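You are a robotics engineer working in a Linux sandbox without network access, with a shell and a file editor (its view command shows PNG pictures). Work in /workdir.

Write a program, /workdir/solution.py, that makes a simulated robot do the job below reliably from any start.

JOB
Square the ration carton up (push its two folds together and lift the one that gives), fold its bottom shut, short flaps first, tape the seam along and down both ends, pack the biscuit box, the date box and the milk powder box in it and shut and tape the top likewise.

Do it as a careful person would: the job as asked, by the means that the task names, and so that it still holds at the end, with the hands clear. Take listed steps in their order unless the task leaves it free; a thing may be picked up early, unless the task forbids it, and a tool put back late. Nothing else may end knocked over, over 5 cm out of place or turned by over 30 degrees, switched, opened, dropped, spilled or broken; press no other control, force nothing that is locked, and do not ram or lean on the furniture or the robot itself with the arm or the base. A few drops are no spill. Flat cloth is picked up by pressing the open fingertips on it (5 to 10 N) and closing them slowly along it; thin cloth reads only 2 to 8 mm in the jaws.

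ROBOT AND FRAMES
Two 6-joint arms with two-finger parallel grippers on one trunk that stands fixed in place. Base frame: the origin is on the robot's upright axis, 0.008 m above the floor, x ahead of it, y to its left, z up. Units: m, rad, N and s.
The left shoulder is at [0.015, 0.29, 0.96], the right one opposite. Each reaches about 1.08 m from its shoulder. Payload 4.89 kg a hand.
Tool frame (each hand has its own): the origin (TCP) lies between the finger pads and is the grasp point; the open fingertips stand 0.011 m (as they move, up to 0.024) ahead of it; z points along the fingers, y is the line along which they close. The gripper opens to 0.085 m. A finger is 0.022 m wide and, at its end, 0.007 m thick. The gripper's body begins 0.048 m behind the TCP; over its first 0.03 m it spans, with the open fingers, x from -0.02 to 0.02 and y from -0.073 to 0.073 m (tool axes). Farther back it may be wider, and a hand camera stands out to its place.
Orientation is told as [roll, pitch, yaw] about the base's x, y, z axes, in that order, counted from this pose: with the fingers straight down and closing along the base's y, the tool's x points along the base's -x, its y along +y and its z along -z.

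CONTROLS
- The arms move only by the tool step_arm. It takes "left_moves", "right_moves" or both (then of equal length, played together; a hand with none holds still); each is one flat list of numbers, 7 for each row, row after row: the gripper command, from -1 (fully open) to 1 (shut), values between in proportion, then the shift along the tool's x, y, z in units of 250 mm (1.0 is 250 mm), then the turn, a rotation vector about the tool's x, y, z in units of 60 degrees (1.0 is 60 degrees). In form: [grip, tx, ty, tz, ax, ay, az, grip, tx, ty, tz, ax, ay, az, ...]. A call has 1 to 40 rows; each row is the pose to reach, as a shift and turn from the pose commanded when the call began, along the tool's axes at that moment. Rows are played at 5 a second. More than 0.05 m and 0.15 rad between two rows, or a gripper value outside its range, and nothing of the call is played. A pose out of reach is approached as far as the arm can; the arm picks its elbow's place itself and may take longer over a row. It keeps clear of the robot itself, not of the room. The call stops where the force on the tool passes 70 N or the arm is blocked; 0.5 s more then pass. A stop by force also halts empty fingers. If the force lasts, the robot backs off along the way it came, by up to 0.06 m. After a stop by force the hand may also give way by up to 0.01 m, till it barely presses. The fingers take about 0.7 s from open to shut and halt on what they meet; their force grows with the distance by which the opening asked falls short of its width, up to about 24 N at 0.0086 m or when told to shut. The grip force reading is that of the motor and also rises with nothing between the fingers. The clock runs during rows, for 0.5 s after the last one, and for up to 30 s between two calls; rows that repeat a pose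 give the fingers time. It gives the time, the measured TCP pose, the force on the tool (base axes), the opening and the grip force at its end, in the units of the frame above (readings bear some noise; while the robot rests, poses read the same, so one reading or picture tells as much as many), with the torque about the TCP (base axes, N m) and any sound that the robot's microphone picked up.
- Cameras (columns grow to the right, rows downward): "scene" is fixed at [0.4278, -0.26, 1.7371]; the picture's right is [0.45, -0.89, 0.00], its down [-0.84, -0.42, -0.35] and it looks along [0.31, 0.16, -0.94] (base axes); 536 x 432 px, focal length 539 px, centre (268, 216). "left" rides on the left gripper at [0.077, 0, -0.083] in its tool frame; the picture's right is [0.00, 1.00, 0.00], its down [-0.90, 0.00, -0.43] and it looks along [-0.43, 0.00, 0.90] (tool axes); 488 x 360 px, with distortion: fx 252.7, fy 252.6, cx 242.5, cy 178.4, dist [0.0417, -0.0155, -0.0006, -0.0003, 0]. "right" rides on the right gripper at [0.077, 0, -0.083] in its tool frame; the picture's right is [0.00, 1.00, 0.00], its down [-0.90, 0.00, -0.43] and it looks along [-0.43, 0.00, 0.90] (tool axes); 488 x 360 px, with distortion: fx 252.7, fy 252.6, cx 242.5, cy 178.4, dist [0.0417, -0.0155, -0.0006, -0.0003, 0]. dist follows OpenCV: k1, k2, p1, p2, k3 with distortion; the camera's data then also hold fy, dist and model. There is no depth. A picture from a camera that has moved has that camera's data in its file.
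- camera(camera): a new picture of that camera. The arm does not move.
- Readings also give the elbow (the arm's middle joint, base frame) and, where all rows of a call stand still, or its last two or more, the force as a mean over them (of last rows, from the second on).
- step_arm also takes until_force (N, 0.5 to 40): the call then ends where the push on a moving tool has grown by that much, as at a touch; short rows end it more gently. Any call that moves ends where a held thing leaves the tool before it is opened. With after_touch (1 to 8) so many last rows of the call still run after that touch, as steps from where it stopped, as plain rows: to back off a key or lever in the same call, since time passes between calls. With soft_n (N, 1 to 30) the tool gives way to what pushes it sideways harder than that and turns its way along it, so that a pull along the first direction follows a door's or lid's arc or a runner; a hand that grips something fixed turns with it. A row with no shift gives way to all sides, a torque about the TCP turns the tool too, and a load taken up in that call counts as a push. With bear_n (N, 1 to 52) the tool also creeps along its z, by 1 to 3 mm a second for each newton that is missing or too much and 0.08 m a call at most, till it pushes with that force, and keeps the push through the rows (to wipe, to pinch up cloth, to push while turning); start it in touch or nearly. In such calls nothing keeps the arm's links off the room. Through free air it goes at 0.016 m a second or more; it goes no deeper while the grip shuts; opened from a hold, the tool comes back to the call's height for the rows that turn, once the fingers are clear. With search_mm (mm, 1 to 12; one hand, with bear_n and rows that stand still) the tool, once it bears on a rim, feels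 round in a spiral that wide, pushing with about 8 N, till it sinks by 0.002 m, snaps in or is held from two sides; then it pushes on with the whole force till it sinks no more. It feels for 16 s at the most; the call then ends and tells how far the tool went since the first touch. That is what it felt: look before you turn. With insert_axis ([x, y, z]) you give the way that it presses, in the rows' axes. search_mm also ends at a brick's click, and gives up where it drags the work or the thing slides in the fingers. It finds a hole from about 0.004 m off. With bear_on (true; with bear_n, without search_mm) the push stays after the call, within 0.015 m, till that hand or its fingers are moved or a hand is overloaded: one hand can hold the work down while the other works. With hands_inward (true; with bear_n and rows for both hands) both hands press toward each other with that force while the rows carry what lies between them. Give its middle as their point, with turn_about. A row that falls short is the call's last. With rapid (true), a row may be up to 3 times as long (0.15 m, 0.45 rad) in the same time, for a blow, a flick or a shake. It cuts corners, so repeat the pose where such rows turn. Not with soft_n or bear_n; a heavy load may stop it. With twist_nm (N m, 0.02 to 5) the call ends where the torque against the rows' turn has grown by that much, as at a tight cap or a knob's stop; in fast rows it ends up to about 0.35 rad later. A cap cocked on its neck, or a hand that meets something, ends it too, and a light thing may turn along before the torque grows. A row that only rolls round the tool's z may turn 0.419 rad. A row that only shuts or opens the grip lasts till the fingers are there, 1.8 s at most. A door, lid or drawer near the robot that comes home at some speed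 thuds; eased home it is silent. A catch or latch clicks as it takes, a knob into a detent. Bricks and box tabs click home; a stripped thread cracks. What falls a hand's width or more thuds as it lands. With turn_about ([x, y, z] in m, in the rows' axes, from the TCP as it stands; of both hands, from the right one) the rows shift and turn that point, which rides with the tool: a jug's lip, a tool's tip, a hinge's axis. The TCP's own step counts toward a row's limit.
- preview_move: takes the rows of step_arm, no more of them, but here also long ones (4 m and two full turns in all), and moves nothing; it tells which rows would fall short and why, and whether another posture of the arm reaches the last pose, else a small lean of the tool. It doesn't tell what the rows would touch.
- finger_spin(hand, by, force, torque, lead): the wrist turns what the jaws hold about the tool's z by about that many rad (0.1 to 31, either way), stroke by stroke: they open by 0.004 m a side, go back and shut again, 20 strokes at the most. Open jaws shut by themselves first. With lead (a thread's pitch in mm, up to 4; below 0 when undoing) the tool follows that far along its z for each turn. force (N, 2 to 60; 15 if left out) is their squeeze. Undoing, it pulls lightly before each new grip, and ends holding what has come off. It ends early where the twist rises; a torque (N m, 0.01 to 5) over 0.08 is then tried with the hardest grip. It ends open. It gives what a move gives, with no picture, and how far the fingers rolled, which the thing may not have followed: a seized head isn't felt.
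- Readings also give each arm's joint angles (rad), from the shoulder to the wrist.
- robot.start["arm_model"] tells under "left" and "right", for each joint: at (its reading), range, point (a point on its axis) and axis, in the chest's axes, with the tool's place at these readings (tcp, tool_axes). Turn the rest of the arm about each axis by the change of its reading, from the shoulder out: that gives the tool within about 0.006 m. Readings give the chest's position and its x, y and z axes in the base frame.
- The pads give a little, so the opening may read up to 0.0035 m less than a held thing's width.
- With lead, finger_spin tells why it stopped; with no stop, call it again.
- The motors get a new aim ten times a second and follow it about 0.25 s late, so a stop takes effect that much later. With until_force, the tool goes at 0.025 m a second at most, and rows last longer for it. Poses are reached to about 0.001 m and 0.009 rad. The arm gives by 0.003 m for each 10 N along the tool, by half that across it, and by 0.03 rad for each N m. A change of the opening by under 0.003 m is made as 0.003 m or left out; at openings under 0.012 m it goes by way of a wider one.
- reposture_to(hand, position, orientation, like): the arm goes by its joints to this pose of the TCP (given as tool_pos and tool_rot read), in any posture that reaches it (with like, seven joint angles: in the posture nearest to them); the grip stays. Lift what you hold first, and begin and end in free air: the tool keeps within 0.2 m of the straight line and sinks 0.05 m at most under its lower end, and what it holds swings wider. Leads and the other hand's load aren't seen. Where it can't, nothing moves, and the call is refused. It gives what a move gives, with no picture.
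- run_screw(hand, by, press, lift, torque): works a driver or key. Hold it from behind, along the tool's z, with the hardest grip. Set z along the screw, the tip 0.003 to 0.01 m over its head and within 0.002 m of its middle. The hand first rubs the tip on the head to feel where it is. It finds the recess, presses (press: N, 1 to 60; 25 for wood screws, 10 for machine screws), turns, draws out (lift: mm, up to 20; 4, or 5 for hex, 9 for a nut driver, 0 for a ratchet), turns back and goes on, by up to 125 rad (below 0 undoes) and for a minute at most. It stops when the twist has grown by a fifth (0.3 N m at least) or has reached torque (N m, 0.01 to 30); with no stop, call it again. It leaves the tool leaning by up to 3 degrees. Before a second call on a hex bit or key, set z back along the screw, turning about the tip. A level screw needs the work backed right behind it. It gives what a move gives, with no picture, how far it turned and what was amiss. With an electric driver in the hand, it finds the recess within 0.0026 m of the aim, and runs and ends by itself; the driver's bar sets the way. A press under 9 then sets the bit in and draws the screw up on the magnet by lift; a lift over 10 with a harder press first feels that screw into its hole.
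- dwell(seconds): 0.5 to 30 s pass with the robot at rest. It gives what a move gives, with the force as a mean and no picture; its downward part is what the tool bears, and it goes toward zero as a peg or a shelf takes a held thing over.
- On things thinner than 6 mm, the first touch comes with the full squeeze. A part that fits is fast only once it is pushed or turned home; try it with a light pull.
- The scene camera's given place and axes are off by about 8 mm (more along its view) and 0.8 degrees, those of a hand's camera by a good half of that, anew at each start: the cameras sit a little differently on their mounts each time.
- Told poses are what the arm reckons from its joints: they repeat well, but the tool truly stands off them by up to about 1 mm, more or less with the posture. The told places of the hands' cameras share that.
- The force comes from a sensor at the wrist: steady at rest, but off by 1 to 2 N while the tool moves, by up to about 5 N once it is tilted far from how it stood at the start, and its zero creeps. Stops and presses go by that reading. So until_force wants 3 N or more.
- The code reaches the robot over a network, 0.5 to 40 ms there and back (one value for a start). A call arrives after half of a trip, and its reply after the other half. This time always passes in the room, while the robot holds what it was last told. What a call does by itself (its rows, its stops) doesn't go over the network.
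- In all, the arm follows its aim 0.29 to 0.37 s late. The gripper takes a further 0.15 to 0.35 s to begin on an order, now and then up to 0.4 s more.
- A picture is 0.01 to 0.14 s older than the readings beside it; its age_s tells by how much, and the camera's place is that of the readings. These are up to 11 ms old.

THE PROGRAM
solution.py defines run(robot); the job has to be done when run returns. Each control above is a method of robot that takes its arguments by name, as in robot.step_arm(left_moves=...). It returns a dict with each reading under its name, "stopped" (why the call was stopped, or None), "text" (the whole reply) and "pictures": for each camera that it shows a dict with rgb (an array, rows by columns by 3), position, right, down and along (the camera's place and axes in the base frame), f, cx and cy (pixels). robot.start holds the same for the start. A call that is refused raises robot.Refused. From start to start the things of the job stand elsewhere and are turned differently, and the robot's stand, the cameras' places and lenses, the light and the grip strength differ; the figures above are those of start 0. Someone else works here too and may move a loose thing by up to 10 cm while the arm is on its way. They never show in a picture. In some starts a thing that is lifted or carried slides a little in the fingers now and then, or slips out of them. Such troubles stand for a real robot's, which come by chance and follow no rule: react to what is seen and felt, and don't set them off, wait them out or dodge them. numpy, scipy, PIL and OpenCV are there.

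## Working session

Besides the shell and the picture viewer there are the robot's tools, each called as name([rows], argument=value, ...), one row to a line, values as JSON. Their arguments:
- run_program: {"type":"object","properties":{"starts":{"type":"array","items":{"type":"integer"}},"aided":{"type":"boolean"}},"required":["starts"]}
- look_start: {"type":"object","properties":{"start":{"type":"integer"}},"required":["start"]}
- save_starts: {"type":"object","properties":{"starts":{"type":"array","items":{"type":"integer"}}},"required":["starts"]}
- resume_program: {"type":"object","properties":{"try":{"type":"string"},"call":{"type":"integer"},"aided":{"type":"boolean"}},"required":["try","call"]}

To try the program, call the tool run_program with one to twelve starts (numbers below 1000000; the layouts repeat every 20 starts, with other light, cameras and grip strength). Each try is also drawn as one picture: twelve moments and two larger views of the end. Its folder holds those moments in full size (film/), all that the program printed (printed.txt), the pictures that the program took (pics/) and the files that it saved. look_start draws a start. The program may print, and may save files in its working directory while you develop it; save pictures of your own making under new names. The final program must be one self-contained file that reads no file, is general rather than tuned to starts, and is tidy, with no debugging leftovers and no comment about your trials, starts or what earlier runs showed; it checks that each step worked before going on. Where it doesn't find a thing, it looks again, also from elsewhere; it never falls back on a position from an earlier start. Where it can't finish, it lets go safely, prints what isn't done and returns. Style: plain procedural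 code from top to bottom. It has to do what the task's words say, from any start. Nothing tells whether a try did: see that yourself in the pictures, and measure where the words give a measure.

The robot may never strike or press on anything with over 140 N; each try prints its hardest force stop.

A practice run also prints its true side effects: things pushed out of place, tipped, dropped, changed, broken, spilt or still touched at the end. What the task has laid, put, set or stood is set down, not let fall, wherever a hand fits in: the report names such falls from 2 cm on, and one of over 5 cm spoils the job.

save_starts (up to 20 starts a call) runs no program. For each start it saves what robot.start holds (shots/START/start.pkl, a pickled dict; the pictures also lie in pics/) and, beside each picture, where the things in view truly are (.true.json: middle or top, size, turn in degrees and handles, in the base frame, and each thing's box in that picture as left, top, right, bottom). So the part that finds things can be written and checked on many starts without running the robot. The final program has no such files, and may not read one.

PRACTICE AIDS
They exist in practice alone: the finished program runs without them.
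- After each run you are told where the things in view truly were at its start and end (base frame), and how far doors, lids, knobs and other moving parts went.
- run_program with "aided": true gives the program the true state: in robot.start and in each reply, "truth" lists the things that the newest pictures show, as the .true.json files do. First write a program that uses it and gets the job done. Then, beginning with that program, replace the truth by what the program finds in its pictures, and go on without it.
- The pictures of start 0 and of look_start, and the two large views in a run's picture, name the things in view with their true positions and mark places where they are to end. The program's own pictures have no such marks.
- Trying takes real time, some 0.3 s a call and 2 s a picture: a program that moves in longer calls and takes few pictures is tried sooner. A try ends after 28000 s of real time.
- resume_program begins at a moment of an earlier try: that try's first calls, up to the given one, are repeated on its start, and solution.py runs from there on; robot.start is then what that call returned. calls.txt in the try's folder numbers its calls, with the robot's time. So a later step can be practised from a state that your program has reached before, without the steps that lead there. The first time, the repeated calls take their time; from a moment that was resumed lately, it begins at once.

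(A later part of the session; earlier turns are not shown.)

run_program(starts=[93,110,111,112,113,114,115,116,117,118,119,126])

```text
start 93: the program ran to its end; ended at 1988 s after 909 calls; force stops 0; side effects: none; picture: runs/084_start93/film.png
truly, at the start (base frame, m): ration carton middle [0.42, -0.162, 0.749], turned -102.0 degrees; biscuit box middle [0.428, 0.172, 0.765], turned -135.0 degrees; ration carton inside top [0.376, -0.152, 0.835], turned -102.0 degrees; date box middle [0.458, 0.03, 0.763], turned 146.0 degrees; milk powder box middle [0.609, 0.2, 0.767], turned 28.0 degrees; leaflet middle [0.72, -0.188, 0.88], turned -85.0 degrees; ration carton back top flap middle [0.476, -0.348, 0.758], turned to 0.0 degrees (shut 90.0, open 0.0); ration carton left top flap middle [0.515, -0.146, 0.756], turned to 0.0 degrees (shut 90.0, open 0.0); ration carton left wall middle [0.427, -0.127, 0.756], turned to 2.0 degrees (shut 90.0, open 0.0); ration carton front top flap middle [0.512, -0.182, 0.749], turned to 0.0 degrees (shut 90.0, open 0.0); ration carton back wall middle [0.384, -0.328, 0.758], turned to 178.0 degrees (shut 90.0, open 0.0); ration carton left bottom flap middle [0.34, -0.109, 0.756], turned to 0.0 degrees (shut 90.0, open 0.0); red tape gun middle [0.41, -0.661, 0.776], turned 21.0 degrees; ration carton front bottom flap middle [0.328, -0.142, 0.749], turned to 0.0 degrees (shut 90.0, open 0.0)
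truly, at the end (base frame, m): ration carton middle [0.391, -0.083, 0.799], turned 145.0 degrees; biscuit box middle [0.5, -0.072, 0.772], turned -123.0 degrees; ration carton inside top [0.441, -0.012, 0.755], turned 145.0 degrees; date box middle [0.374, 0.025, 0.77], turned 46.0 degrees; milk powder box middle [0.438, -0.021, 0.77], turned -125.0 degrees; red tape gun middle [0.411, -0.661, 0.776], turned 23.0 degrees
truly, parts that move: ration carton back top flap turns from 90 (shut) to 0 (open) degrees: 0 at the start, 0 to 2.6 on the way, 1.2 at the end; ration carton left top flap turns from 90 (shut) to 0 (open) degrees: 0 at the start, -0.2 to 93.1 on the way, 82.4 at the end; ration carton left wall turns from 90 (shut) to 0 (open) degrees: 2 at the start, 2 to 126.8 on the way, 91.8 at the end; ration carton front top flap turns from 90 (shut) to 0 (open) degrees: 0 at the start, -1.5 to 61.1 on the way, 31.8 at the end; ration carton back wall turns from 90 (shut) to 0 (open) degrees: 178 at the start, 47.8 to 178 on the way, 88.2 at the end; ration carton left bottom flap turns from 90 (shut) to 0 (open) degrees: 0 at the start, -0.1 to 92.4 on the way, 89.7 at the end; ration carton front bottom flap turns from 90 (shut) to 0 (open) degrees: 0 at the start, -0.4 to 90.3 on the way, 90 at the end; ration carton back bottom flap turns from 90 (shut) to 0 (open) degrees: 0 at the start, 0 to 90.3 on the way, 90 at the end
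Trying again, since a pose was out of reach
Trying again, since the carton cannot be made out from above
Trying again, since the carton cannot be made out from above
Trying again, since the fingers have no hold on the short flaps
Trying again, since the fingers have no hold on the short flaps
Trying again, since the fingers have no hold on the short flaps
Trying again, since the carton cannot be made out from above
Trying again, since the carton cannot be made out from above
Trying again, since the carton cannot be made out from above
Trying again, since the fingers have no hold on the short flaps
Trying again, since the fingers have no hold on the short flaps
Stopped, since the fingers have no hold on the short flaps. Not done: shutting and taping the top, putting the tape gun back.

start 110: the program ran to its end; ended at 2223 s after 995 calls; force stops 0; side effects: none; picture: runs/084_start110/film.png
truly, at the start (base frame, m): ration carton middle [0.548, -0.201, 0.744], turned -77.0 degrees; biscuit box middle [0.662, 0.04, 0.761], turned 70.0 degrees; ration carton inside top [0.504, -0.211, 0.831], turned -77.0 degrees; date box middle [0.682, 0.219, 0.759], turned 1.0 degrees; milk powder box middle [0.469, 0.075, 0.763], turned 15.0 degrees; ration carton back bottom flap middle [0.494, -0.387, 0.754], turned to 0.0 degrees (shut 90.0, open 0.0); ration carton back wall middle [0.586, -0.366, 0.754], turned to 178.0 degrees (shut 90.0, open 0.0); ration carton front bottom flap middle [0.456, -0.222, 0.744], turned to 0.0 degrees (shut 90.0, open 0.0); ration carton left bottom flap middle [0.452, -0.187, 0.751], turned to 0.0 degrees (shut 90.0, open 0.0); ration carton back top flap middle [0.677, -0.345, 0.754], turned to 0.0 degrees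 (shut 90.0, open 0.0); ration carton left wall middle [0.54, -0.166, 0.751], turned to 2.0 degrees (shut 90.0, open 0.0); ration carton front top flap middle [0.639, -0.18, 0.744], turned to 0.0 degrees (shut 90.0, open 0.0); ration carton left top flap middle [0.627, -0.146, 0.751], turned to 0.0 degrees (shut 90.0, open 0.0); leaflet middle [0.93, -0.121, 0.875], turned -87.0 degrees
truly, at the end (base frame, m): ration carton middle [0.539, -0.051, 0.795], turned 161.0 degrees; biscuit box middle [0.639, 0.0, 0.768], turned -100.0 degrees; ration carton inside top [0.567, 0.031, 0.75], turned 161.0 degrees; date box middle [0.489, 0.049, 0.766], turned -114.0 degrees; milk powder box middle [0.563, 0.022, 0.766], turned -108.0 degrees
truly, parts that move: ration carton back bottom flap turns from 90 (shut) to 0 (open) degrees: 0 at the start, 0 to 90.3 on the way, 90 at the end; ration carton back wall turns from 90 (shut) to 0 (open) degrees: 178 at the start, 46.8 to 178 on the way, 89.8 at the end; ration carton front bottom flap turns from 90 (shut) to 0 (open) degrees: 0 at the start, 0 to 90.3 on the way, 90 at the end; ration carton left bottom flap turns from 90 (shut) to 0 (open) degrees: 0 at the start, -0.2 to 92.9 on the way, 89.7 at the end; ration carton back top flap turns from 90 (shut) to 0 (open) degrees: 0 at the start, 0 to 90.3 on the way, 90.2 at the end; ration carton left wall turns from 90 (shut) to 0 (open) degrees: 2 at the start, 2 to 133.2 on the way, 90.2 at the end; ration carton front top flap turns from 90 (shut) to 0 (open) degrees: 0 at the start, -1.3 to 90.3 on the way, 90.1 at the end; ration carton left top flap turns from 90 (shut) to 0 (open) degrees: 0 at the start, -0.2 to 92.7 on the way, 90 at the end
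Trying again, since the milk powder box slipped out of the fingers
Trying again, since the tape gun has shifted in the fingers
Trying again, since the tape gun slipped out of the fingers
Trying again, since the tape gun slipped out of the fingers
Trying again, since the tape gun is nowhere to be seen
Trying again, since the tape gun is nowhere to be seen
Trying again, since the tape gun is nowhere to be seen
The carton is packed and taped.

start 111: the program ran to its end; ended at 1772 s after 775 calls; force stops 0; side effects: none; picture: runs/084_start111/film.png
truly, at the start (base frame, m): ration carton middle [0.752, -0.181, 0.747], turned -118.0 degrees; biscuit box middle [0.819, 0.042, 0.764], turned -12.0 degrees; ration carton inside top [0.713, -0.16, 0.834], turned -118.0 degrees; date box middle [0.824, 0.218, 0.762], turned 150.0 degrees; milk powder box middle [0.936, -0.039, 0.766], turned 27.0 degrees; ration carton back wall middle [0.671, -0.331, 0.757], turned to 178.0 degrees (shut 90.0, open 0.0); ration carton back bottom flap middle [0.589, -0.286, 0.757], turned to 0.0 degrees (shut 90.0, open 0.0); ration carton back top flap middle [0.754, -0.375, 0.757], turned to 0.0 degrees (shut 90.0, open 0.0); red tape gun middle [0.532, -0.514, 0.775], turned -35.0 degrees; ration carton front bottom flap middle [0.67, -0.136, 0.747], turned to 0.0 degrees (shut 90.0, open 0.0); ration carton left wall middle [0.769, -0.15, 0.754], turned to 2.0 degrees (shut 90.0, open 0.0); ration carton front top flap middle [0.835, -0.226, 0.747], turned to 0.0 degrees (shut 90.0, open 0.0); ration carton left bottom flap middle [0.69, -0.107, 0.754], turned to 0.0 degrees (shut 90.0, open 0.0); ration carton left top flap middle [0.848, -0.193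, 0.754], turned to 0.0 degrees (shut 90.0, open 0.0); leaflet middle [0.948, -0.451, 0.878], turned -124.0 degrees
truly, at the end (base frame, m): ration carton middle [0.65, -0.189, 0.798], turned 170.0 degrees; biscuit box middle [0.742, -0.122, 0.771], turned -92.0 degrees; ration carton inside top [0.664, -0.103, 0.753], turned 170.0 degrees; date box middle [0.586, -0.098, 0.769], turned 75.0 degrees; milk powder box middle [0.663, -0.114, 0.769], turned -100.0 degrees; red tape gun middle [0.53, -0.487, 0.775], turned -38.0 degrees
truly, parts that move: ration carton back wall turns from 90 (shut) to 0 (open) degrees: 178 at the start, 47.6 to 178 on the way, 89.3 at the end; ration carton back bottom flap turns from 90 (shut) to 0 (open) degrees: 0 at the start, 0 to 90.3 on the way, 90 at the end; ration carton back top flap turns from 90 (shut) to 0 (open) degrees: 0 at the start, 0 to 90.3 on the way, 90.2 at the end; ration carton front bottom flap turns from 90 (shut) to 0 (open) degrees: 0 at the start, -0.1 to 90.3 on the way, 90 at the end; ration carton left wall turns from 90 (shut) to 0 (open) degrees: 2 at the start, 2 to 132.4 on the way, 90.7 at the end; ration carton front top flap turns from 90 (shut) to 0 (open) degrees: 0 at the start, -0.9 to 90.3 on the way, 90.2 at the end; ration carton left bottom flap turns from 90 (shut) to 0 (open) degrees: 0 at the start, -0.1 to 92.4 on the way, 89.7 at the end; ration carton left top flap turns from 90 (shut) to 0 (open) degrees: 0 at the start, 0 to 91.9 on the way, 90 at the end
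The carton is packed and taped.

start 112: the program ran to its end; ended at 1787 s after 816 calls; force stops 0; side effects: none; picture: runs/084_start112/film.png
truly, at the start (base frame, m): ration carton middle [0.534, -0.144, 0.741], turned -76.0 degrees; biscuit box middle [0.344, 0.083, 0.757], turned -77.0 degrees; ration carton inside top [0.491, -0.154, 0.827], turned -76.0 degrees; date box middle [0.46, 0.134, 0.755], turned 62.0 degrees; milk powder box middle [0.627, 0.077, 0.759], turned -85.0 degrees; ration carton back wall middle [0.574, -0.309, 0.75], turned to 178.0 degrees (shut 90.0, open 0.0); ration carton back top flap middle [0.665, -0.287, 0.75], turned to 0.0 degrees (shut 90.0, open 0.0); ration carton back bottom flap middle [0.483, -0.331, 0.75], turned to 0.0 degrees (shut 90.0, open 0.0); ration carton front top flap middle [0.625, -0.122, 0.741], turned to 0.0 degrees (shut 90.0, open 0.0); leaflet middle [0.847, -0.153, 0.872], turned -73.0 degrees; ration carton front bottom flap middle [0.443, -0.166, 0.741], turned to 0.0 degrees (shut 90.0, open 0.0); ration carton left wall middle [0.526, -0.11, 0.748], turned to 2.0 degrees (shut 90.0, open 0.0); red tape gun middle [0.594, -0.681, 0.768], turned 23.0 degrees; ration carton left top flap middle [0.613, -0.088, 0.748], turned to 0.0 degrees (shut 90.0, open 0.0); ration carton left bottom flap middle [0.438, -0.131, 0.748], turned to 0.0 degrees (shut 90.0, open 0.0)
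truly, at the end (base frame, m): ration carton middle [0.484, -0.029, 0.791], turned 148.0 degrees; biscuit box middle [0.593, -0.005, 0.764], turned -114.0 degrees; ration carton inside top [0.529, 0.045, 0.747], turned 148.0 degrees; date box middle [0.459, 0.079, 0.762], turned 50.0 degrees; milk powder box middle [0.523, 0.035, 0.762], turned -121.0 degrees
truly, parts that move: ration carton back wall turns from 90 (shut) to 0 (open) degrees: 178 at the start, 46.7 to 178 on the way, 89.7 at the end; ration carton back top flap turns from 90 (shut) to 0 (open) degrees: 0 at the start, 0 to 90.3 on the way, 90.2 at the end; ration carton back bottom flap turns from 90 (shut) to 0 (open) degrees: 0 at the start, 0 to 90.3 on the way, 90 at the end; ration carton front top flap turns from 90 (shut) to 0 (open) degrees: 0 at the start, -1.6 to 90.3 on the way, 90.1 at the end; ration carton front bottom flap turns from 90 (shut) to 0 (open) degrees: 0 at the start, 0 to 90.3 on the way, 90 at the end; ration carton left wall turns from 90 (shut) to 0 (open) degrees: 2 at the start, 2 to 133.3 on the way, 90.3 at the end; ration carton left top flap turns from 90 (shut) to 0 (open) degrees: 0 at the start, 0 to 91.8 on the way, 90 at the end; ration carton left bottom flap turns from 90 (shut) to 0 (open) degrees: 0 at the start, -0.1 to 92.7 on the way, 89.7 at the end
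Trying again, since the fingers met something on their way
Trying again, since the biscuit box slipped out of the fingers
Trying again, since the date box slipped out of the fingers
The carton is packed and taped.

start 113: the program ran to its end; ended at 1869 s after 840 calls; force stops 0; side effects: none; picture: runs/084_start113/film.png
truly, at the start (base frame, m): ration carton middle [0.42, -0.162, 0.74], turned -102.0 degrees; biscuit box middle [0.428, 0.173, 0.756], turned -135.0 degrees; ration carton inside top [0.377, -0.152, 0.827], turned -102.0 degrees; date box middle [0.458, 0.03, 0.754], turned 146.0 degrees; milk powder box middle [0.609, 0.201, 0.758], turned 28.0 degrees; ration carton back top flap middle [0.476, -0.347, 0.75], turned to 0.0 degrees (shut 90.0, open 0.0); ration carton right top flap middle [0.465, -0.381, 0.743], turned to -0.0 degrees (shut 90.0, open 0.0); leaflet middle [0.72, -0.188, 0.871], turned -85.0 degrees; ration carton back wall middle [0.384, -0.328, 0.75], turned to 178.0 degrees (shut 90.0, open 0.0); ration carton front top flap middle [0.512, -0.181, 0.74], turned to 0.0 degrees (shut 90.0, open 0.0); ration carton right wall middle [0.377, -0.362, 0.743], turned to 2.0 degrees (shut 90.0, open 0.0); ration carton left top flap middle [0.515, -0.146, 0.747], turned to 0.0 degrees (shut 90.0, open 0.0); ration carton left wall middle [0.427, -0.127, 0.747], turned to 2.0 degrees (shut 90.0, open 0.0); ration carton back bottom flap middle [0.293, -0.308, 0.75], turned to 0.0 degrees (shut 90.0, open 0.0); ration carton right bottom flap middle [0.289, -0.343, 0.743], turned to -0.0 degrees (shut 90.0, open 0.0); ration carton front bottom flap middle [0.328, -0.142, 0.74], turned to 0.0 degrees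 (shut 90.0, open 0.0)
truly, at the end (base frame, m): ration carton middle [0.391, -0.081, 0.791], turned 142.0 degrees; biscuit box middle [0.504, -0.068, 0.763], turned 59.0 degrees; ration carton inside top [0.444, -0.013, 0.746], turned 142.0 degrees; date box middle [0.38, 0.029, 0.761], turned 43.0 degrees; milk powder box middle [0.44, -0.023, 0.762], turned -128.0 degrees; red tape gun middle [0.41, -0.661, 0.767], turned 22.0 degrees
truly, parts that move: ration carton back top flap turns from 90 (shut) to 0 (open) degrees: 0 at the start, -0.3 to 2.8 on the way, 0.9 at the end; ration carton right top flap turns from 90 (shut) to 0 (open) degrees: -0 at the start, -0.2 to 92.5 on the way, 88.8 at the end; ration carton back wall turns from 90 (shut) to 0 (open) degrees: 178 at the start, 47.4 to 178 on the way, 88 at the end; ration carton front top flap turns from 90 (shut) to 0 (open) degrees: 0 at the start, -1.5 to 90 on the way, 48.6 at the end; ration carton right wall turns from 90 (shut) to 0 (open) degrees: 2 at the start, 2 to 132.6 on the way, 92 at the end; ration carton left top flap turns from 90 (shut) to 0 (open) degrees: 0 at the start, -0.3 to 92.4 on the way, 85.4 at the end; ration carton left wall turns from 90 (shut) to 0 (open) degrees: 2 at the start, 2 to 128.1 on the way, 92 at the end; ration carton back bottom flap turns from 90 (shut) to 0 (open) degrees: 0 at the start, -1 to 90.3 on the way, 90 at the end
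Trying again, since the fingers met something on their way
Trying again, since the milk powder box slipped out of the fingers
Trying again, since a pose was out of reach
Trying again, since the carton cannot be made out from above
Trying again, since the fingers have no hold on the short flaps
Trying again, since the carton cannot be made out from above
Trying again, since the carton cannot be made out from above
Trying again, since the carton cannot be made out from above
Trying again, since the carton cannot be made out from above
Trying again, since the carton cannot be made out from above
Trying again, since the carton cannot be made out from above
Trying again, since the carton cannot be made out from above
Trying again, since the carton cannot be made out from above
Stopped, since the carton cannot be made out from above. Not done: shutting and taping the top, putting the tape gun back.

start 114: the program ran to its end; ended at 1783 s after 783 calls; force stops 0; side effects: none; picture: runs/084_start114/film.png
truly, at the start (base frame, m): ration carton middle [0.514, -0.212, 0.741], turned -95.0 degrees; biscuit box middle [0.333, -0.128, 0.757], turned -91.0 degrees; ration carton inside top [0.469, -0.208, 0.827], turned -95.0 degrees; date box middle [0.556, 0.065, 0.755], turned 98.0 degrees; milk powder box middle [0.646, 0.112, 0.759], turned -75.0 degrees; red tape gun middle [0.518, -0.589, 0.768], turned 7.0 degrees; ration carton back top flap middle [0.591, -0.39, 0.75], turned to 0.0 degrees (shut 90.0, open 0.0); ration carton back wall middle [0.498, -0.382, 0.75], turned to 178.0 degrees (shut 90.0, open 0.0); leaflet middle [0.838, -0.322, 0.872], turned -98.0 degrees; ration carton back bottom flap middle [0.405, -0.373, 0.75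], turned to 0.0 degrees (shut 90.0, open 0.0); ration carton front top flap middle [0.607, -0.221, 0.741], turned to 0.0 degrees (shut 90.0, open 0.0); ration carton left top flap middle [0.606, -0.186, 0.748], turned to 0.0 degrees (shut 90.0, open 0.0); ration carton left wall middle [0.517, -0.177, 0.748], turned to 2.0 degrees (shut 90.0, open 0.0); ration carton front bottom flap middle [0.42, -0.204, 0.741], turned to 0.0 degrees (shut 90.0, open 0.0); ration carton left bottom flap middle [0.427, -0.169, 0.748], turned to 0.0 degrees (shut 90.0, open 0.0)
truly, at the end (base frame, m): ration carton middle [0.5, -0.064, 0.791], turned 159.0 degrees; biscuit box middle [0.598, -0.015, 0.764], turned -103.0 degrees; ration carton inside top [0.531, 0.016, 0.747], turned 159.0 degrees; date box middle [0.451, 0.041, 0.762], turned 62.0 degrees; milk powder box middle [0.524, 0.011, 0.762], turned -112.0 degrees
truly, parts that move: ration carton back top flap turns from 90 (shut) to 0 (open) degrees: 0 at the start, 0 to 90.3 on the way, 90.3 at the end; ration carton back wall turns from 90 (shut) to 0 (open) degrees: 178 at the start, 48 to 178 on the way, 91.4 at the end; ration carton back bottom flap turns from 90 (shut) to 0 (open) degrees: 0 at the start, 0 to 90.3 on the way, 90 at the end; ration carton front top flap turns from 90 (shut) to 0 (open) degrees: 0 at the start, -1.6 to 90.3 on the way, 90.1 at the end; ration carton left top flap turns from 90 (shut) to 0 (open) degrees: 0 at the start, 0 to 92.3 on the way, 90 at the end; ration carton left wall turns from 90 (shut) to 0 (open) degrees: 2 at the start, 2 to 132 on the way, 88.6 at the end; ration carton front bottom flap turns from 90 (shut) to 0 (open) degrees: 0 at the start, 0 to 90.3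 on the way, 90 at the end; ration carton left bottom flap turns from 90 (shut) to 0 (open) degrees: 0 at the start, -0.1 to 92.5 on the way, 89.7 at the end
Trying again, since the tape gun slipped out of the fingers
The carton is packed and taped.

start 115: the program ran to its end; ended at 1701 s after 757 calls; force stops 0; side effects: none; picture: runs/084_start115/film.png
truly, at the start (base frame, m): ration carton middle [0.506, -0.181, 0.744], turned -88.0 degrees; biscuit box middle [0.526, 0.068, 0.76], turned 23.0 degrees; ration carton inside top [0.461, -0.183, 0.831], turned -88.0 degrees; date box middle [0.464, 0.219, 0.758], turned -50.0 degrees; milk powder box middle [0.666, 0.104, 0.762], turned 178.0 degrees; red tape gun middle [0.684, -0.51, 0.771], turned 16.0 degrees; ration carton back top flap middle [0.605, -0.347, 0.754], turned to 0.0 degrees (shut 90.0, open 0.0); ration carton back wall middle [0.512, -0.351, 0.754], turned to 178.0 degrees (shut 90.0, open 0.0); ration carton back bottom flap middle [0.418, -0.354, 0.754], turned to 0.0 degrees (shut 90.0, open 0.0); leaflet middle [0.82, -0.159, 0.875], turned -76.0 degrees; ration carton front top flap middle [0.599, -0.178, 0.744], turned to 0.0 degrees (shut 90.0, open 0.0); ration carton left top flap middle [0.594, -0.143, 0.751], turned to 0.0 degrees (shut 90.0, open 0.0); ration carton left wall middle [0.504, -0.146, 0.751], turned to 2.0 degrees (shut 90.0, open 0.0); ration carton front bottom flap middle [0.412, -0.184, 0.744], turned to 0.0 degrees (shut 90.0, open 0.0)
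truly, at the end (base frame, m): ration carton middle [0.46, -0.084, 0.795], turned 149.0 degrees; biscuit box middle [0.567, -0.056, 0.767], turned -115.0 degrees; ration carton inside top [0.505, -0.01, 0.75], turned 149.0 degrees; date box middle [0.432, 0.027, 0.765], turned -128.0 degrees; milk powder box middle [0.499, -0.016, 0.766], turned 59.0 degrees
truly, parts that move: ration carton back top flap turns from 90 (shut) to 0 (open) degrees: 0 at the start, 0 to 90.3 on the way, 90.2 at the end; ration carton back wall turns from 90 (shut) to 0 (open) degrees: 178 at the start, 47.5 to 178 on the way, 92.2 at the end; ration carton back bottom flap turns from 90 (shut) to 0 (open) degrees: 0 at the start, 0 to 90.3 on the way, 90 at the end; ration carton front top flap turns from 90 (shut) to 0 (open) degrees: 0 at the start, -0.7 to 90.3 on the way, 90.2 at the end; ration carton left top flap turns from 90 (shut) to 0 (open) degrees: 0 at the start, 0 to 92 on the way, 89.9 at the end; ration carton left wall turns from 90 (shut) to 0 (open) degrees: 2 at the start, 2 to 132.5 on the way, 87.8 at the end; ration carton front bottom flap turns from 90 (shut) to 0 (open) degrees: 0 at the start, -0.2 to 90.3 on the way, 90 at the end; ration carton left bottom flap turns from 90 (shut) to 0 (open) degrees: 0 at the start, -0.4 to 93.1 on the way, 89.7 at the end
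The carton is packed and taped.

start 116: the program ran to its end; ended at 1663 s after 768 calls; force stops 0; side effects: none; picture: runs/084_start116/film.png
truly, at the start (base frame, m): biscuit box middle [0.298, 0.154, 0.753], turned -78.0 degrees; ration carton inside top [0.375, -0.171, 0.823], turned -85.0 degrees; date box middle [0.413, 0.021, 0.751], turned 152.0 degrees; milk powder box middle [0.532, 0.141, 0.755], turned -12.0 degrees; ration carton back wall middle [0.435, -0.336, 0.747], turned to 178.0 degrees (shut 90.0, open 0.0); ration carton back top flap middle [0.529, -0.327, 0.747], turned to 0.0 degrees (shut 90.0, open 0.0); ration carton back bottom flap middle [0.342, -0.345, 0.747], turned to 0.0 degrees (shut 90.0, open 0.0); red tape gun middle [0.49, -0.603, 0.764], turned 15.0 degrees; ration carton front top flap middle [0.512, -0.158, 0.737], turned to 0.0 degrees (shut 90.0, open 0.0); ration carton left top flap middle [0.505, -0.124, 0.744], turned to 0.0 degrees (shut 90.0, open 0.0); ration carton left wall middle [0.416, -0.132, 0.744], turned to 2.0 degrees (shut 90.0, open 0.0); ration carton front bottom flap middle [0.326, -0.176, 0.737], turned to 0.0 degrees (shut 90.0, open 0.0); ration carton left bottom flap middle [0.326, -0.141, 0.744], turned to 0.0 degrees (shut 90.0, open 0.0); leaflet middle [0.819, -0.214, 0.868], turned -85.0 degrees
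truly, at the end (base frame, m): ration carton middle [0.459, -0.087, 0.787], turned 140.0 degrees; biscuit box middle [0.57, -0.072, 0.76], turned -119.0 degrees; ration carton inside top [0.515, -0.02, 0.743], turned 140.0 degrees; date box middle [0.448, 0.026, 0.758], turned 43.0 degrees; milk powder box middle [0.507, -0.027, 0.758], turned -130.0 degrees; red tape gun middle [0.49, -0.603, 0.764], turned 16.0 degrees
truly, parts that move: ration carton back wall turns from 90 (shut) to 0 (open) degrees: 178 at the start, 50 to 178 on the way, 90.9 at the end; ration carton back top flap turns from 90 (shut) to 0 (open) degrees: 0 at the start, 0 to 90.3 on the way, 90.2 at the end; ration carton back bottom flap turns from 90 (shut) to 0 (open) degrees: 0 at the start, 0 to 90.3 on the way, 90 at the end; ration carton front top flap turns from 90 (shut) to 0 (open) degrees: 0 at the start, -2 to 90.3 on the way, 90.1 at the end; ration carton left top flap turns from 90 (shut) to 0 (open) degrees: 0 at the start, 0 to 92.4 on the way, 90 at the end; ration carton left wall turns from 90 (shut) to 0 (open) degrees: 2 at the start, 2 to 130 on the way, 89.1 at the end; ration carton front bottom flap turns from 90 (shut) to 0 (open) degrees: 0 at the start, -0.1 to 90.3 on the way, 90 at the end; ration carton left bottom flap turns from 90 (shut) to 0 (open) degrees: 0 at the start, -0.3 to 92.6 on the way, 89.7 at the end
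Trying again, since the tape gun slipped out of the fingers
The carton is packed and taped.

start 117: the program ran to its end; ended at 1775 s after 799 calls; force stops 0; side effects: none; picture: runs/084_start117/film.png
truly, at the start (base frame, m): ration carton middle [0.458, -0.173, 0.746], turned -100.0 degrees; biscuit box middle [0.374, 0.062, 0.762], turned -117.0 degrees; ration carton inside top [0.414, -0.165, 0.832], turned -100.0 degrees; date box middle [0.492, 0.021, 0.76], turned 146.0 degrees; milk powder box middle [0.568, 0.163, 0.764], turned -175.0 degrees; ration carton back top flap middle [0.521, -0.357, 0.756], turned to 0.0 degrees (shut 90.0, open 0.0); ration carton back wall middle [0.428, -0.34, 0.756], turned to 178.0 degrees (shut 90.0, open 0.0); ration carton back bottom flap middle [0.336, -0.324, 0.756], turned to 0.0 degrees (shut 90.0, open 0.0); ration carton front top flap middle [0.55, -0.189, 0.746], turned to 0.0 degrees (shut 90.0, open 0.0); leaflet middle [0.775, -0.236, 0.877], turned -113.0 degrees; ration carton left top flap middle [0.552, -0.154, 0.753], turned to 0.0 degrees (shut 90.0, open 0.0); red tape gun middle [0.469, -0.664, 0.773], turned 19.0 degrees; ration carton left wall middle [0.464, -0.138, 0.753], turned to 2.0 degrees (shut 90.0, open 0.0); ration carton front bottom flap middle [0.365, -0.157, 0.746], turned to 0.0 degrees (shut 90.0, open 0.0); ration carton left bottom flap middle [0.375, -0.123, 0.753], turned to 0.0 degrees (shut 90.0, open 0.0)
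truly, at the end (base frame, m): ration carton middle [0.5, -0.074, 0.796], turned 160.0 degrees; biscuit box middle [0.599, -0.028, 0.769], turned 74.0 degrees; ration carton inside top [0.529, 0.007, 0.752], turned 160.0 degrees; date box middle [0.45, 0.027, 0.767], turned 65.0 degrees; milk powder box middle [0.526, -0.002, 0.767], turned 70.0 degrees; red tape gun middle [0.467, -0.664, 0.773], turned 19.0 degrees
truly, parts that move: ration carton back top flap turns from 90 (shut) to 0 (open) degrees: 0 at the start, 0 to 90.3 on the way, 90.2 at the end; ration carton back wall turns from 90 (shut) to 0 (open) degrees: 178 at the start, 47 to 178 on the way, 90.2 at the end; ration carton back bottom flap turns from 90 (shut) to 0 (open) degrees: 0 at the start, 0 to 90.3 on the way, 90 at the end; ration carton front top flap turns from 90 (shut) to 0 (open) degrees: 0 at the start, -1 to 90.3 on the way, 90.1 at the end; ration carton left top flap turns from 90 (shut) to 0 (open) degrees: 0 at the start, 0 to 91.5 on the way, 90 at the end; ration carton left wall turns from 90 (shut) to 0 (open) degrees: 2 at the start, 2 to 133 on the way, 89.8 at the end; ration carton front bottom flap turns from 90 (shut) to 0 (open) degrees: 0 at the start, 0 to 90.3 on the way, 90 at the end; ration carton left bottom flap turns from 90 (shut) to 0 (open) degrees: 0 at the start, 0 to 92 on the way, 89.7 at the end
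The carton is packed and taped.

start 118: the program ran to its end; ended at 1704 s after 778 calls; force stops 0; side effects: none; picture: runs/084_start118/film.png
truly, at the start (base frame, m): ration carton middle [0.474, -0.043, 0.742], turned -90.0 degrees; biscuit box middle [0.426, 0.159, 0.758], turned -143.0 degrees; ration carton inside top [0.43, -0.043, 0.829], turned -90.0 degrees; date box middle [0.552, 0.279, 0.756], turned -138.0 degrees; milk powder box middle [0.695, 0.204, 0.76], turned 22.0 degrees; leaflet middle [0.869, -0.126, 0.873], turned -90.0 degrees; ration carton back top flap middle [0.569, -0.213, 0.752], turned to 0.0 degrees (shut 90.0, open 0.0); ration carton back wall middle [0.475, -0.213, 0.752], turned to 178.0 degrees (shut 90.0, open 0.0); ration carton front top flap middle [0.568, -0.043, 0.742], turned to 0.0 degrees (shut 90.0, open 0.0); ration carton left top flap middle [0.564, -0.008, 0.749], turned to 0.0 degrees (shut 90.0, open 0.0); red tape gun middle [0.505, -0.484, 0.769], turned 10.0 degrees; ration carton back bottom flap middle [0.381, -0.213, 0.752], turned to 0.0 degrees (shut 90.0, open 0.0); ration carton left wall middle [0.474, -0.008, 0.749], turned to 2.0 degrees (shut 90.0, open 0.0)
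truly, at the end (base frame, m): ration carton middle [0.494, -0.068, 0.793], turned 161.0 degrees; biscuit box middle [0.596, -0.016, 0.765], turned 82.0 degrees; ration carton inside top [0.523, 0.014, 0.748], turned 161.0 degrees; date box middle [0.446, 0.031, 0.763], turned 65.0 degrees; milk powder box middle [0.521, 0.005, 0.764], turned -109.0 degrees; red tape gun middle [0.503, -0.49, 0.769], turned 17.0 degrees
truly, parts that move: ration carton back top flap turns from 90 (shut) to 0 (open) degrees: 0 at the start, 0 to 90.3 on the way, 90.2 at the end; ration carton back wall turns from 90 (shut) to 0 (open) degrees: 178 at the start, 46.9 to 178 on the way, 89.7 at the end; ration carton front top flap turns from 90 (shut) to 0 (open) degrees: 0 at the start, -1 to 90.3 on the way, 90.2 at the end; ration carton left top flap turns from 90 (shut) to 0 (open) degrees: 0 at the start, 0 to 92.3 on the way, 90 at the end; ration carton back bottom flap turns from 90 (shut) to 0 (open) degrees: 0 at the start, 0 to 90.3 on the way, 90 at the end; ration carton left wall turns from 90 (shut) to 0 (open) degrees: 2 at the start, 2 to 133.1 on the way, 90.3 at the end; ration carton front bottom flap turns from 90 (shut) to 0 (open) degrees: 0 at the start, 0 to 90.3 on the way, 90 at the end; ration carton left bottom flap turns from 90 (shut) to 0 (open) degrees: 0 at the start, -0.1 to 92.7 on the way, 89.7 at the end
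The carton is packed and taped.

start 119: the program ran to its end; ended at 1663 s after 772 calls; force stops 0; side effects: none; picture: runs/084_start119/film.png
truly, at the start (base frame, m): ration carton middle [0.485, -0.18, 0.74], turned -104.0 degrees; biscuit box middle [0.372, 0.06, 0.756], turned -104.0 degrees; ration carton inside top [0.442, -0.169, 0.827], turned -104.0 degrees; date box middle [0.528, 0.031, 0.754], turned -130.0 degrees; milk powder box middle [0.654, 0.195, 0.758], turned -179.0 degrees; leaflet middle [0.826, -0.333, 0.871], turned -105.0 degrees; ration carton back top flap middle [0.534, -0.368, 0.75], turned to 0.0 degrees (shut 90.0, open 0.0); ration carton front top flap middle [0.576, -0.203, 0.74], turned to 0.0 degrees (shut 90.0, open 0.0); ration carton left top flap middle [0.581, -0.168, 0.747], turned to 0.0 degrees (shut 90.0, open 0.0); ration carton back wall middle [0.443, -0.345, 0.75], turned to 178.0 degrees (shut 90.0, open 0.0); ration carton left wall middle [0.493, -0.146, 0.747], turned to 2.0 degrees (shut 90.0, open 0.0); ration carton back bottom flap middle [0.352, -0.322, 0.75], turned to 0.0 degrees (shut 90.0, open 0.0)
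truly, at the end (base frame, m): ration carton middle [0.502, -0.07, 0.791], turned 165.0 degrees; biscuit box middle [0.599, -0.02, 0.764], turned -105.0 degrees; ration carton inside top [0.525, 0.014, 0.746], turned 165.0 degrees; date box middle [0.449, 0.031, 0.762], turned 66.0 degrees; milk powder box middle [0.524, 0.008, 0.762], turned 74.0 degrees
truly, parts that move: ration carton back top flap turns from 90 (shut) to 0 (open) degrees: 0 at the start, -0.1 to 90.3 on the way, 90.2 at the end; ration carton front top flap turns from 90 (shut) to 0 (open) degrees: 0 at the start, -0.7 to 90.3 on the way, 90.2 at the end; ration carton left top flap turns from 90 (shut) to 0 (open) degrees: 0 at the start, 0 to 92 on the way, 90 at the end; ration carton back wall turns from 90 (shut) to 0 (open) degrees: 178 at the start, 47.9 to 178 on the way, 89.1 at the end; ration carton left wall turns from 90 (shut) to 0 (open) degrees: 2 at the start, 2 to 132.1 on the way, 90.9 at the end; ration carton back bottom flap turns from 90 (shut) to 0 (open) degrees: 0 at the start, 0 to 90.3 on the way, 90 at the end; ration carton front bottom flap turns from 90 (shut) to 0 (open) degrees: 0 at the start, -0.3 to 90.3 on the way, 90 at the end; ration carton left bottom flap turns from 90 (shut) to 0 (open) degrees: 0 at the start, 0 to 93 on the way, 89.7 at the end
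The carton is packed and taped.

start 126: the program ran to its end; ended at 1767 s after 777 calls; force stops 0; side effects: none; picture: runs/084_start126/film.png
truly, at the start (base frame, m): ration carton middle [0.678, -0.129, 0.75], turned -39.0 degrees; biscuit box middle [0.425, 0.061, 0.766], turned -43.0 degrees; ration carton inside top [0.65, -0.164, 0.837], turned -39.0 degrees; date box middle [0.554, 0.058, 0.764], turned -105.0 degrees; milk powder box middle [0.636, 0.209, 0.768], turned -16.0 degrees; ration carton front bottom flap middle [0.619, -0.202, 0.75], turned to 0.0 degrees (shut 90.0, open 0.0); ration carton left bottom flap middle [0.594, -0.177, 0.757], turned to 0.0 degrees (shut 90.0, open 0.0); ration carton back bottom flap middle [0.751, -0.309, 0.76], turned to 0.0 degrees (shut 90.0, open 0.0); ration carton right bottom flap middle [0.781, -0.328, 0.753], turned to -0.0 degrees (shut 90.0, open 0.0); ration carton left wall middle [0.651, -0.107, 0.757], turned to 2.0 degrees (shut 90.0, open 0.0); ration carton back wall middle [0.81, -0.236, 0.76], turned to 178.0 degrees (shut 90.0, open 0.0); ration carton left top flap middle [0.708, -0.037, 0.757], turned to 0.0 degrees (shut 90.0, open 0.0); ration carton front top flap middle [0.738, -0.056, 0.75], turned to 0.0 degrees (shut 90.0, open 0.0); ration carton back top flap middle [0.869, -0.163, 0.76], turned to 0.0 degrees (shut 90.0, open 0.0); red tape gun middle [0.902, -0.424, 0.777], turned 54.0 degrees; ration carton right top flap middle [0.894, -0.189, 0.753], turned to -0.0 degrees (shut 90.0, open 0.0)
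truly, at the end (base frame, m): ration carton middle [0.525, -0.069, 0.8], turned 171.0 degrees; biscuit box middle [0.615, -0.001, 0.773], turned -90.0 degrees; ration carton inside top [0.539, 0.017, 0.756], turned 171.0 degrees; date box middle [0.461, 0.024, 0.771], turned 68.0 degrees; milk powder box middle [0.538, 0.008, 0.772], turned -99.0 degrees
truly, parts that move: ration carton front bottom flap turns from 90 (shut) to 0 (open) degrees: 0 at the start, 0 to 90.3 on the way, 90 at the end; ration carton left bottom flap turns from 90 (shut) to 0 (open) degrees: 0 at the start, -0.4 to 93 on the way, 89.7 at the end; ration carton back bottom flap turns from 90 (shut) to 0 (open) degrees: 0 at the start, 0 to 90.3 on the way, 90 at the end; ration carton right bottom flap turns from 90 (shut) to 0 (open) degrees: -0 at the start, -1.6 to 92.8 on the way, 89.7 at the end; ration carton left wall turns from 90 (shut) to 0 (open) degrees: 2 at the start, 2 to 133.6 on the way, 90.7 at the end; ration carton back wall turns from 90 (shut) to 0 (open) degrees: 178 at the start, 46.4 to 178 on the way, 89.3 at the end; ration carton left top flap turns from 90 (shut) to 0 (open) degrees: 0 at the start, 0 to 92.4 on the way, 90 at the end; ration carton front top flap turns from 90 (shut) to 0 (open) degrees: 0 at the start, -1.1 to 90.3 on the way, 90.1 at the end
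The carton is packed and taped.
```

```bash
cd /workdir && for s in 93 113; do grep -E "site" runs/084_start$s/log.txt | head -3 | cut -c1-100; grep -B7 -A3 "pose was out" runs/084_start$s/log.txt | cut -c1-330; done; grep -h " site " runs/*_start{53,73,13,33}/log.txt 2>/dev/null | cut -c1-100; sed -n 167,372p p1.py
```

```text
 100 === step 4 choose_sites t=253
 104 site [0.466 0.06 ] -102 off 0.312 margin 0.020
 104 site [ 0.445 -0.015] 140 off 0.166 margin 0.009
 584 inside milk powder box (array([-0.   ,  0.01 ,  0.008]), -179, 0.81)
 584 === step 17 shut_flaps t=1460
 588 see carton [ 0.44  -0.018]  142 h0.187 fit 0.71  
 600 grip {'left': 0.012} [(0.0116, 0.1)]
 601 grip {'left': 0.0} [(0.0036, 16.7)]
 607 grip {'left': 0.015} [(0.0148, 0.0)]
 608 REACH ["left hand out of reach, approached as far as the arm can: row 4 (row 4: the arm would meet the robot's body; short by 0.003 m and 0.0 rad)"]
 608 PRINT Trying again, since a pose was out of reach [('shut_flaps', 1548), ('move', 317), ('play', 294), ('require', 251)] [[1.7, -1.8, 1.0], [-3.0, -3.2, 2.0]]
 610 grip {'left': 0.0268} [(0.0268, 0.1)]
 611 grip {'right': 0.012} [(0.0112, 0.0)]
 612 REACH ["left hand out of reach, approached as far as the arm can: row 1 (row 1: the arm would meet the robot's body; short by 0.009 m and 0.0 rad)"]
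  98 === step 4 choose_sites t=254
 102 site [0.46  0.015] -102 off 0.267 margin 0.019
 102 site [ 0.45  -0.015] 140 off 0.161 margin 0.009
 630 === step 17 shut_flaps t=1559
 633 see carton [ 0.448 -0.015]  142 h0.187 fit 0.73  
 644 grip {'left': 0.012} [(0.0125, 0.0)]
 645 grip {'left': 0.0} [(0.0035, 30.6)]
 651 grip {'left': 0.015} [(0.0148, 0.1)]
 657 press right 8.9/10 went 4.9 calls 4 [ 0.448 -0.065  0.869]
 658 REACH ["left hand out of reach, approached as far as the arm can: row 2 (row 2: the arm would meet the robot's body; short by 0.013 m and 0.105 rad)"]
 658 PRINT Trying again, since a pose was out of reach [('shut_flaps', 1553), ('move', 317), ('play', 294), ('require', 251)] [[-3.8, 1.2, 0.2], [-1.7, -2.2, 7.5]]
 660 grip {'left': 0.0268} [(0.0269, 0.0)]
 661 grip {'right': 0.012} [(0.0121, 0.0)]
 662 REACH ["left hand out of reach, approached as far as the arm can: row 1 (row 1: the arm would meet the robot's body; short by 0.009 m and 0.0 rad)"]
  43 site [0.461 0.053] -102 off 0.306 margin 0.017
  43 site [ 0.45  -0.015] 140 off 0.161 margin 0.008
  43 site [0.461 0.054] -100 off 0.313 margin 0.016
  43 site [ 0.45  -0.015] 140 off 0.161 margin 0.006
  27 site [0.481 0.055] -112 off 0.345
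  27 site [ 0.45 -0.05] 140 off 0.183
 107 site [0.481 0.055] -112 off 0.345
 107 site [ 0.45 -0.05] 140 off 0.183
 171 site [0.481 0.055] -112 off 0.345
 171 site [ 0.45 -0.05] 140 off 0.183
 240 site [0.481 0.055] -112 off 0.345
 240 site [ 0.45 -0.05] 140 off 0.183
  38 site [0.465 0.07 ] -104 off 0.329 margin 0.024 48 0
  38 site [ 0.445 -0.035] 138 off 0.183 margin 0.012 48 0
  38 site [0.465 0.07 ] -104 off 0.329 margin 0.024 48 0
  38 site [ 0.445 -0.035] 138 off 0.183 margin 0.012 48 0
  36 site [0.46  0.015] -102 off 0.267 margin 0.015 48 0
  36 site [ 0.45  -0.015] 140 off 0.161 margin 0.006 48 0

def other(hand):
    return 'left' if hand == 'right' else 'right'


def shoulder(hand):
    return np.array([0.06, -0.42 * SIDE[hand], 0.96])


def joints(hand, pose):
    """The joint angles for a pose in the arm's usual posture, or None."""
    side, z = SIDE[hand], pose[1][:, 2]
    wrist = pose[0] - 0.242 * z - shoulder(hand)
    radius = np.hypot(wrist[0], wrist[1])
    if radius < 0.16:
        return None
    swing = np.arctan2(wrist[1], wrist[0]) - side * np.arcsin(0.134 / radius)
    ahead = heading(np.degrees(swing))
    link = unit(np.cross(z, leftward(ahead)))
    out, up = (wrist - 0.1 * link) @ ahead, wrist[2] - 0.1 * link[2]
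    cosine = (out ** 2 + up ** 2 - 0.425 ** 2 - 0.392 ** 2) / (2 * 0.425 * 0.392)
    if abs(cosine) > 1:
        return None
    elbow = np.arccos(cosine)
    lift = np.arctan2(out, up) - np.arctan2(0.392 * np.sin(elbow), 0.425 + 0.392 * cosine)
    bend = (lift + elbow + np.arctan2(link[2], link @ ahead) + 1.33) % (2 * np.pi) - 1.33
    tilt = np.arccos(np.clip(side * z @ leftward(ahead), -1, 1))
    roll = side * np.arctan2(np.cross(-link, pose[1][:, 0]) @ z, -link @ pose[1][:, 0])
    return np.array([side * swing, lift, elbow, bend, tilt, roll])


def balls(a, b, radius, count):
    return np.column_stack([np.linspace(a, b, count), np.full(count, radius)])


def arm_balls(hand, pose, load=None):
    """The arm, and the fingers or their load if named, as rows of x, y, z, radius; None out of reach."""
    q = joints(hand, pose)
    if q is None:
        return None
    p, (x, y, z) = pose[0], pose[1].T
    ahead = heading(np.degrees(SIDE[hand] * q[0]))
    aside = SIDE[hand] * leftward(ahead)
    elbow = shoulder(hand) + 0.425 * (np.sin(q[1]) * ahead + np.cos(q[1]) * UP)
    forearm = elbow + 0.392 * (np.sin(q[1] + q[2]) * ahead + np.cos(q[1] + q[2]) * UP)
    camera = p + pose[1] @ CAMERA_ON_TOOL
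    parts = [balls(shoulder(hand) + 0.138 * aside, elbow + 0.138 * aside, 0.055, 8), balls(elbow, forearm, 0.042, 9),
             balls(forearm - 0.013 * aside, forearm + 0.134 * aside, 0.046, 4),
             balls(p - 0.262 * z, p - 0.11 * z, 0.046, 5),
             balls(p - 0.055 * z - 0.05 * y, p - 0.055 * z + 0.05 * y, 0.022, 4), balls(camera, camera, 0.02, 1)]
    if load:
        parts.append(balls(p + 0.005 * z - 0.04 * y, p + 0.005 * z + 0.04 * y, 0.015, 4))
    if load in BOXES:
        parts.append(balls(p - 0.04 * x, p + 0.04 * x, 0.035, 3))
    if load == 'tape gun':
        places = on_held_gun(GUN_SPINE, pose, S['hold'])
        parts += [balls(places[0], places[1], 0.028, 8), balls(places[2], places[2], 0.062, 1)]
    return np.vstack(parts)


def arms_apart(a, b):
    """The gap between two arms. The robot keeps a wider berth around their upper links."""
    gaps = np.linalg.norm(a[:, None, :3] - b[None, :, :3], axis=2) - a[:, None, 3] - b[None, :, 3]
    return min(gaps.min() + 0.01, gaps[:8].min() - 0.025, gaps[:, :8].min() - 0.025)


def room(hand, pose, load=None, others=(), other_arm=None):
    """The arm's least distance from its joints' limits, itself, the table, the robot's stand and mast and the others."""
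    arm = arm_balls(hand, pose, load)
    if arm is None:
        return -1.0
    points, q = arm[:, :3], joints(hand, pose)
    gaps = [points[:, 2] - S['table'], points[:, 0] - REAR_LIMIT, np.maximum(points[:, 0] - 0.18, points[:, 2] - 0.82),
            np.hypot(points[:, 0] + 0.13, points[:, 1]) - 0.08, *(distance(points, thing) for thing in others)]
    from_pillar = np.linalg.norm(np.maximum(points[16] - shoulder(hand), [-1, -1, 0])) - 0.157
    least = min((np.min(gaps, axis=0) - arm[:, 3]).min(), from_pillar, arms_apart(arm[:8], arm[21:31]) - 0.017,
                0.1 * q[2] ** 2, 0.3 * min(*(q - JOINT_RANGE[:, 0]), *(JOINT_RANGE[:, 1] - q)))
    return least if other_arm is None else min(least, arms_apart(arm, other_arm))


# ---------------------------------------------------------------- moving

def require(condition, trouble):
    if not condition:
        raise RuntimeError(trouble)


def measured(hand):
    reply = S['reply']
    axes = Rotation.from_euler('xyz', reply[hand + '_tool_rot']).as_matrix() @ np.diag([-1.0, 1.0, -1.0])
    return np.array(reply[hand + '_tool_pos']), axes


def tare(*hands):
    for hand in hands:
        S['zero'][hand] = np.array(S['reply'][hand + '_wrist_force'])


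def push(ways):
    """How hard the hands push along their ways, over their last reading in free air."""
    return np.mean([(S['zero'][hand] - S['reply'][hand + '_wrist_force']) @ way for hand, way in ways.items()])


def rows(hand, poses):
    start, axes = S[hand]
    numbers = []
    for position, orientation in poses:
        numbers += [1 - 2 * S['opening'][hand] / 0.085, *(axes.T @ (position - start) / 0.25),
                    *(Rotation.from_matrix(axes.T @ orientation).as_rotvec() / np.radians(60))]
    return [float(number) for number in numbers]


def play(paths, until_force=None):
    """Move each hand through its list of poses. Tells whether a touch ended the move."""
    options = {'until_force': until_force} if until_force else {}
    done = 0
    while done < len(next(iter(paths.values()))):
        part = {hand: poses[done:done + 40] for hand, poses in paths.items()}
        reply = S['reply'] = S['robot'].step_arm(**{hand + '_moves': rows(hand, part[hand]) for hand in part}, **options)
        S['heard'].update(re.findall(r'\w+', ' '.join(re.findall(r'heard: (.*)', reply['text']))))
        stop = reply['stopped']
        for hand in SIDE:
            if stop or hand + ' hand out of reach' in reply['text']:
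                S[hand] = measured(hand)
            elif hand in part:
                S[hand] = part[hand][-1]
        if not stop:
            require(all(np.linalg.norm(S[h][0] - part[h][-1][0]) < 0.01 for h in part), 'a pose was out of reach')
            done += 40
        elif 'left the tool' in stop:
            done += max(int(re.search(r'row (\d+)', stop).group(1)) - 2, 0)
        else:
            require(until_force and 'limit' not in stop and 'blocked' not in stop, stop)
            return True
        for hand, load in S['load'].items():
            if load and not holding(hand):
                S['load'][hand], S['fallen'][load] = None, 0
                raise RuntimeError('the %s slipped out of the fingers' % load)
    return False


def holding(hand):
    width, force = S['reply'][hand + '_grip_width'], S['reply'][hand + '_gripper_force']
    return force > 2 if S['opening'][hand] > 0 else width > 0.0015


def move(goals, step=0.04, until_force=None):
    """Move each hand straight to its pose, by at most this step a row."""
    turns = {hand: Rotation.from_matrix(S[hand][1].T @ goal[1]).as_rotvec() for hand, goal in goals.items()}
    count = 1 + int(max(max(np.linalg.norm(goals[h][0] - S[h][0]) / step, np.linalg.norm(turns[h]) / 0.13) for h in goals))
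    return play({h: [(S[h][0] + (goals[h][0] - S[h][0]) * t, S[h][1] @ Rotation.from_rotvec(turns[h] * t).as_matrix())
                     for t in np.arange(1, count + 1) / count] for h in goals}, until_force)


def nudge(shifts, step=0.04, until_force=None):
    return move({hand: shifted(S[hand], by) for hand, by in shifts.items()}, step, until_force)


def approach(goals):
    require(not move(goals, 0.005, 7), 'the fingers met something on their way')


def grip(openings):
    S['opening'].update(openings)
    play({hand: [S[hand]] for hand in openings})


def touch_down(hand, depth, force=4):
    return nudge({hand: -depth * UP}, 0.002, force)


def press(ways, force, reach=0.025):
    """Creep the hands along their ways till they push with this force."""
    gone = 0.0
    for _ in range(25):
        missing = force - push(ways)
        if abs(missing) < 0.7 + 0.06 * force:
            return
        step = np.clip(missing * 0.00035, -0.005, 0.005)
        gone += step
        require(abs(gone) < reach, 'a hand did not find the surface that it was to press on')
        nudge({hand: way * step for hand, way in ways.items()}, 0.002)
    raise RuntimeError('what a hand presses on keeps giving way')


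def leg(hand, start, goal):
    """Poses on a straight line, with the last joint rolling evenly within its range."""
    ends = joints(hand, start), joints(hand, goal)
    if ends[0] is None or ends[1] is None:
        return None
    pivot = np.cross(start[1][:, 2], goal[1][:, 2]) + 1e-9
    tilt = np.arctan2(np.linalg.norm(pivot), start[1][:, 2] @ goal[1][:, 2])
    spin = tilt + abs(ends[1][5] - ends[0][5]) + abs(ends[1][0] - ends[0][0])
    count = 1 + int(max(np.linalg.norm(goal[0] - start[0]) / 0.035, spin / 0.11))
    poses = [start]
    for t in np.arange(1, count + 1) / count:
        position, axes = start[0] + (goal[0] - start[0]) * t, turn(pivot, np.degrees(tilt) * t) @ start[1]
        q = joints(hand, (position, axes))
        if q is None:
            return None
        axes = axes @ turn(UP, np.degrees(SIDE[hand] * (ends[0][5] + (ends[1][5] - ends[0][5]) * t - q[5])))
        if Rotation.from_matrix(poses[-1][1].T @ axes).magnitude() > 0.148:
            return None
        poses.append((position, axes))
    return poses[1:]
```

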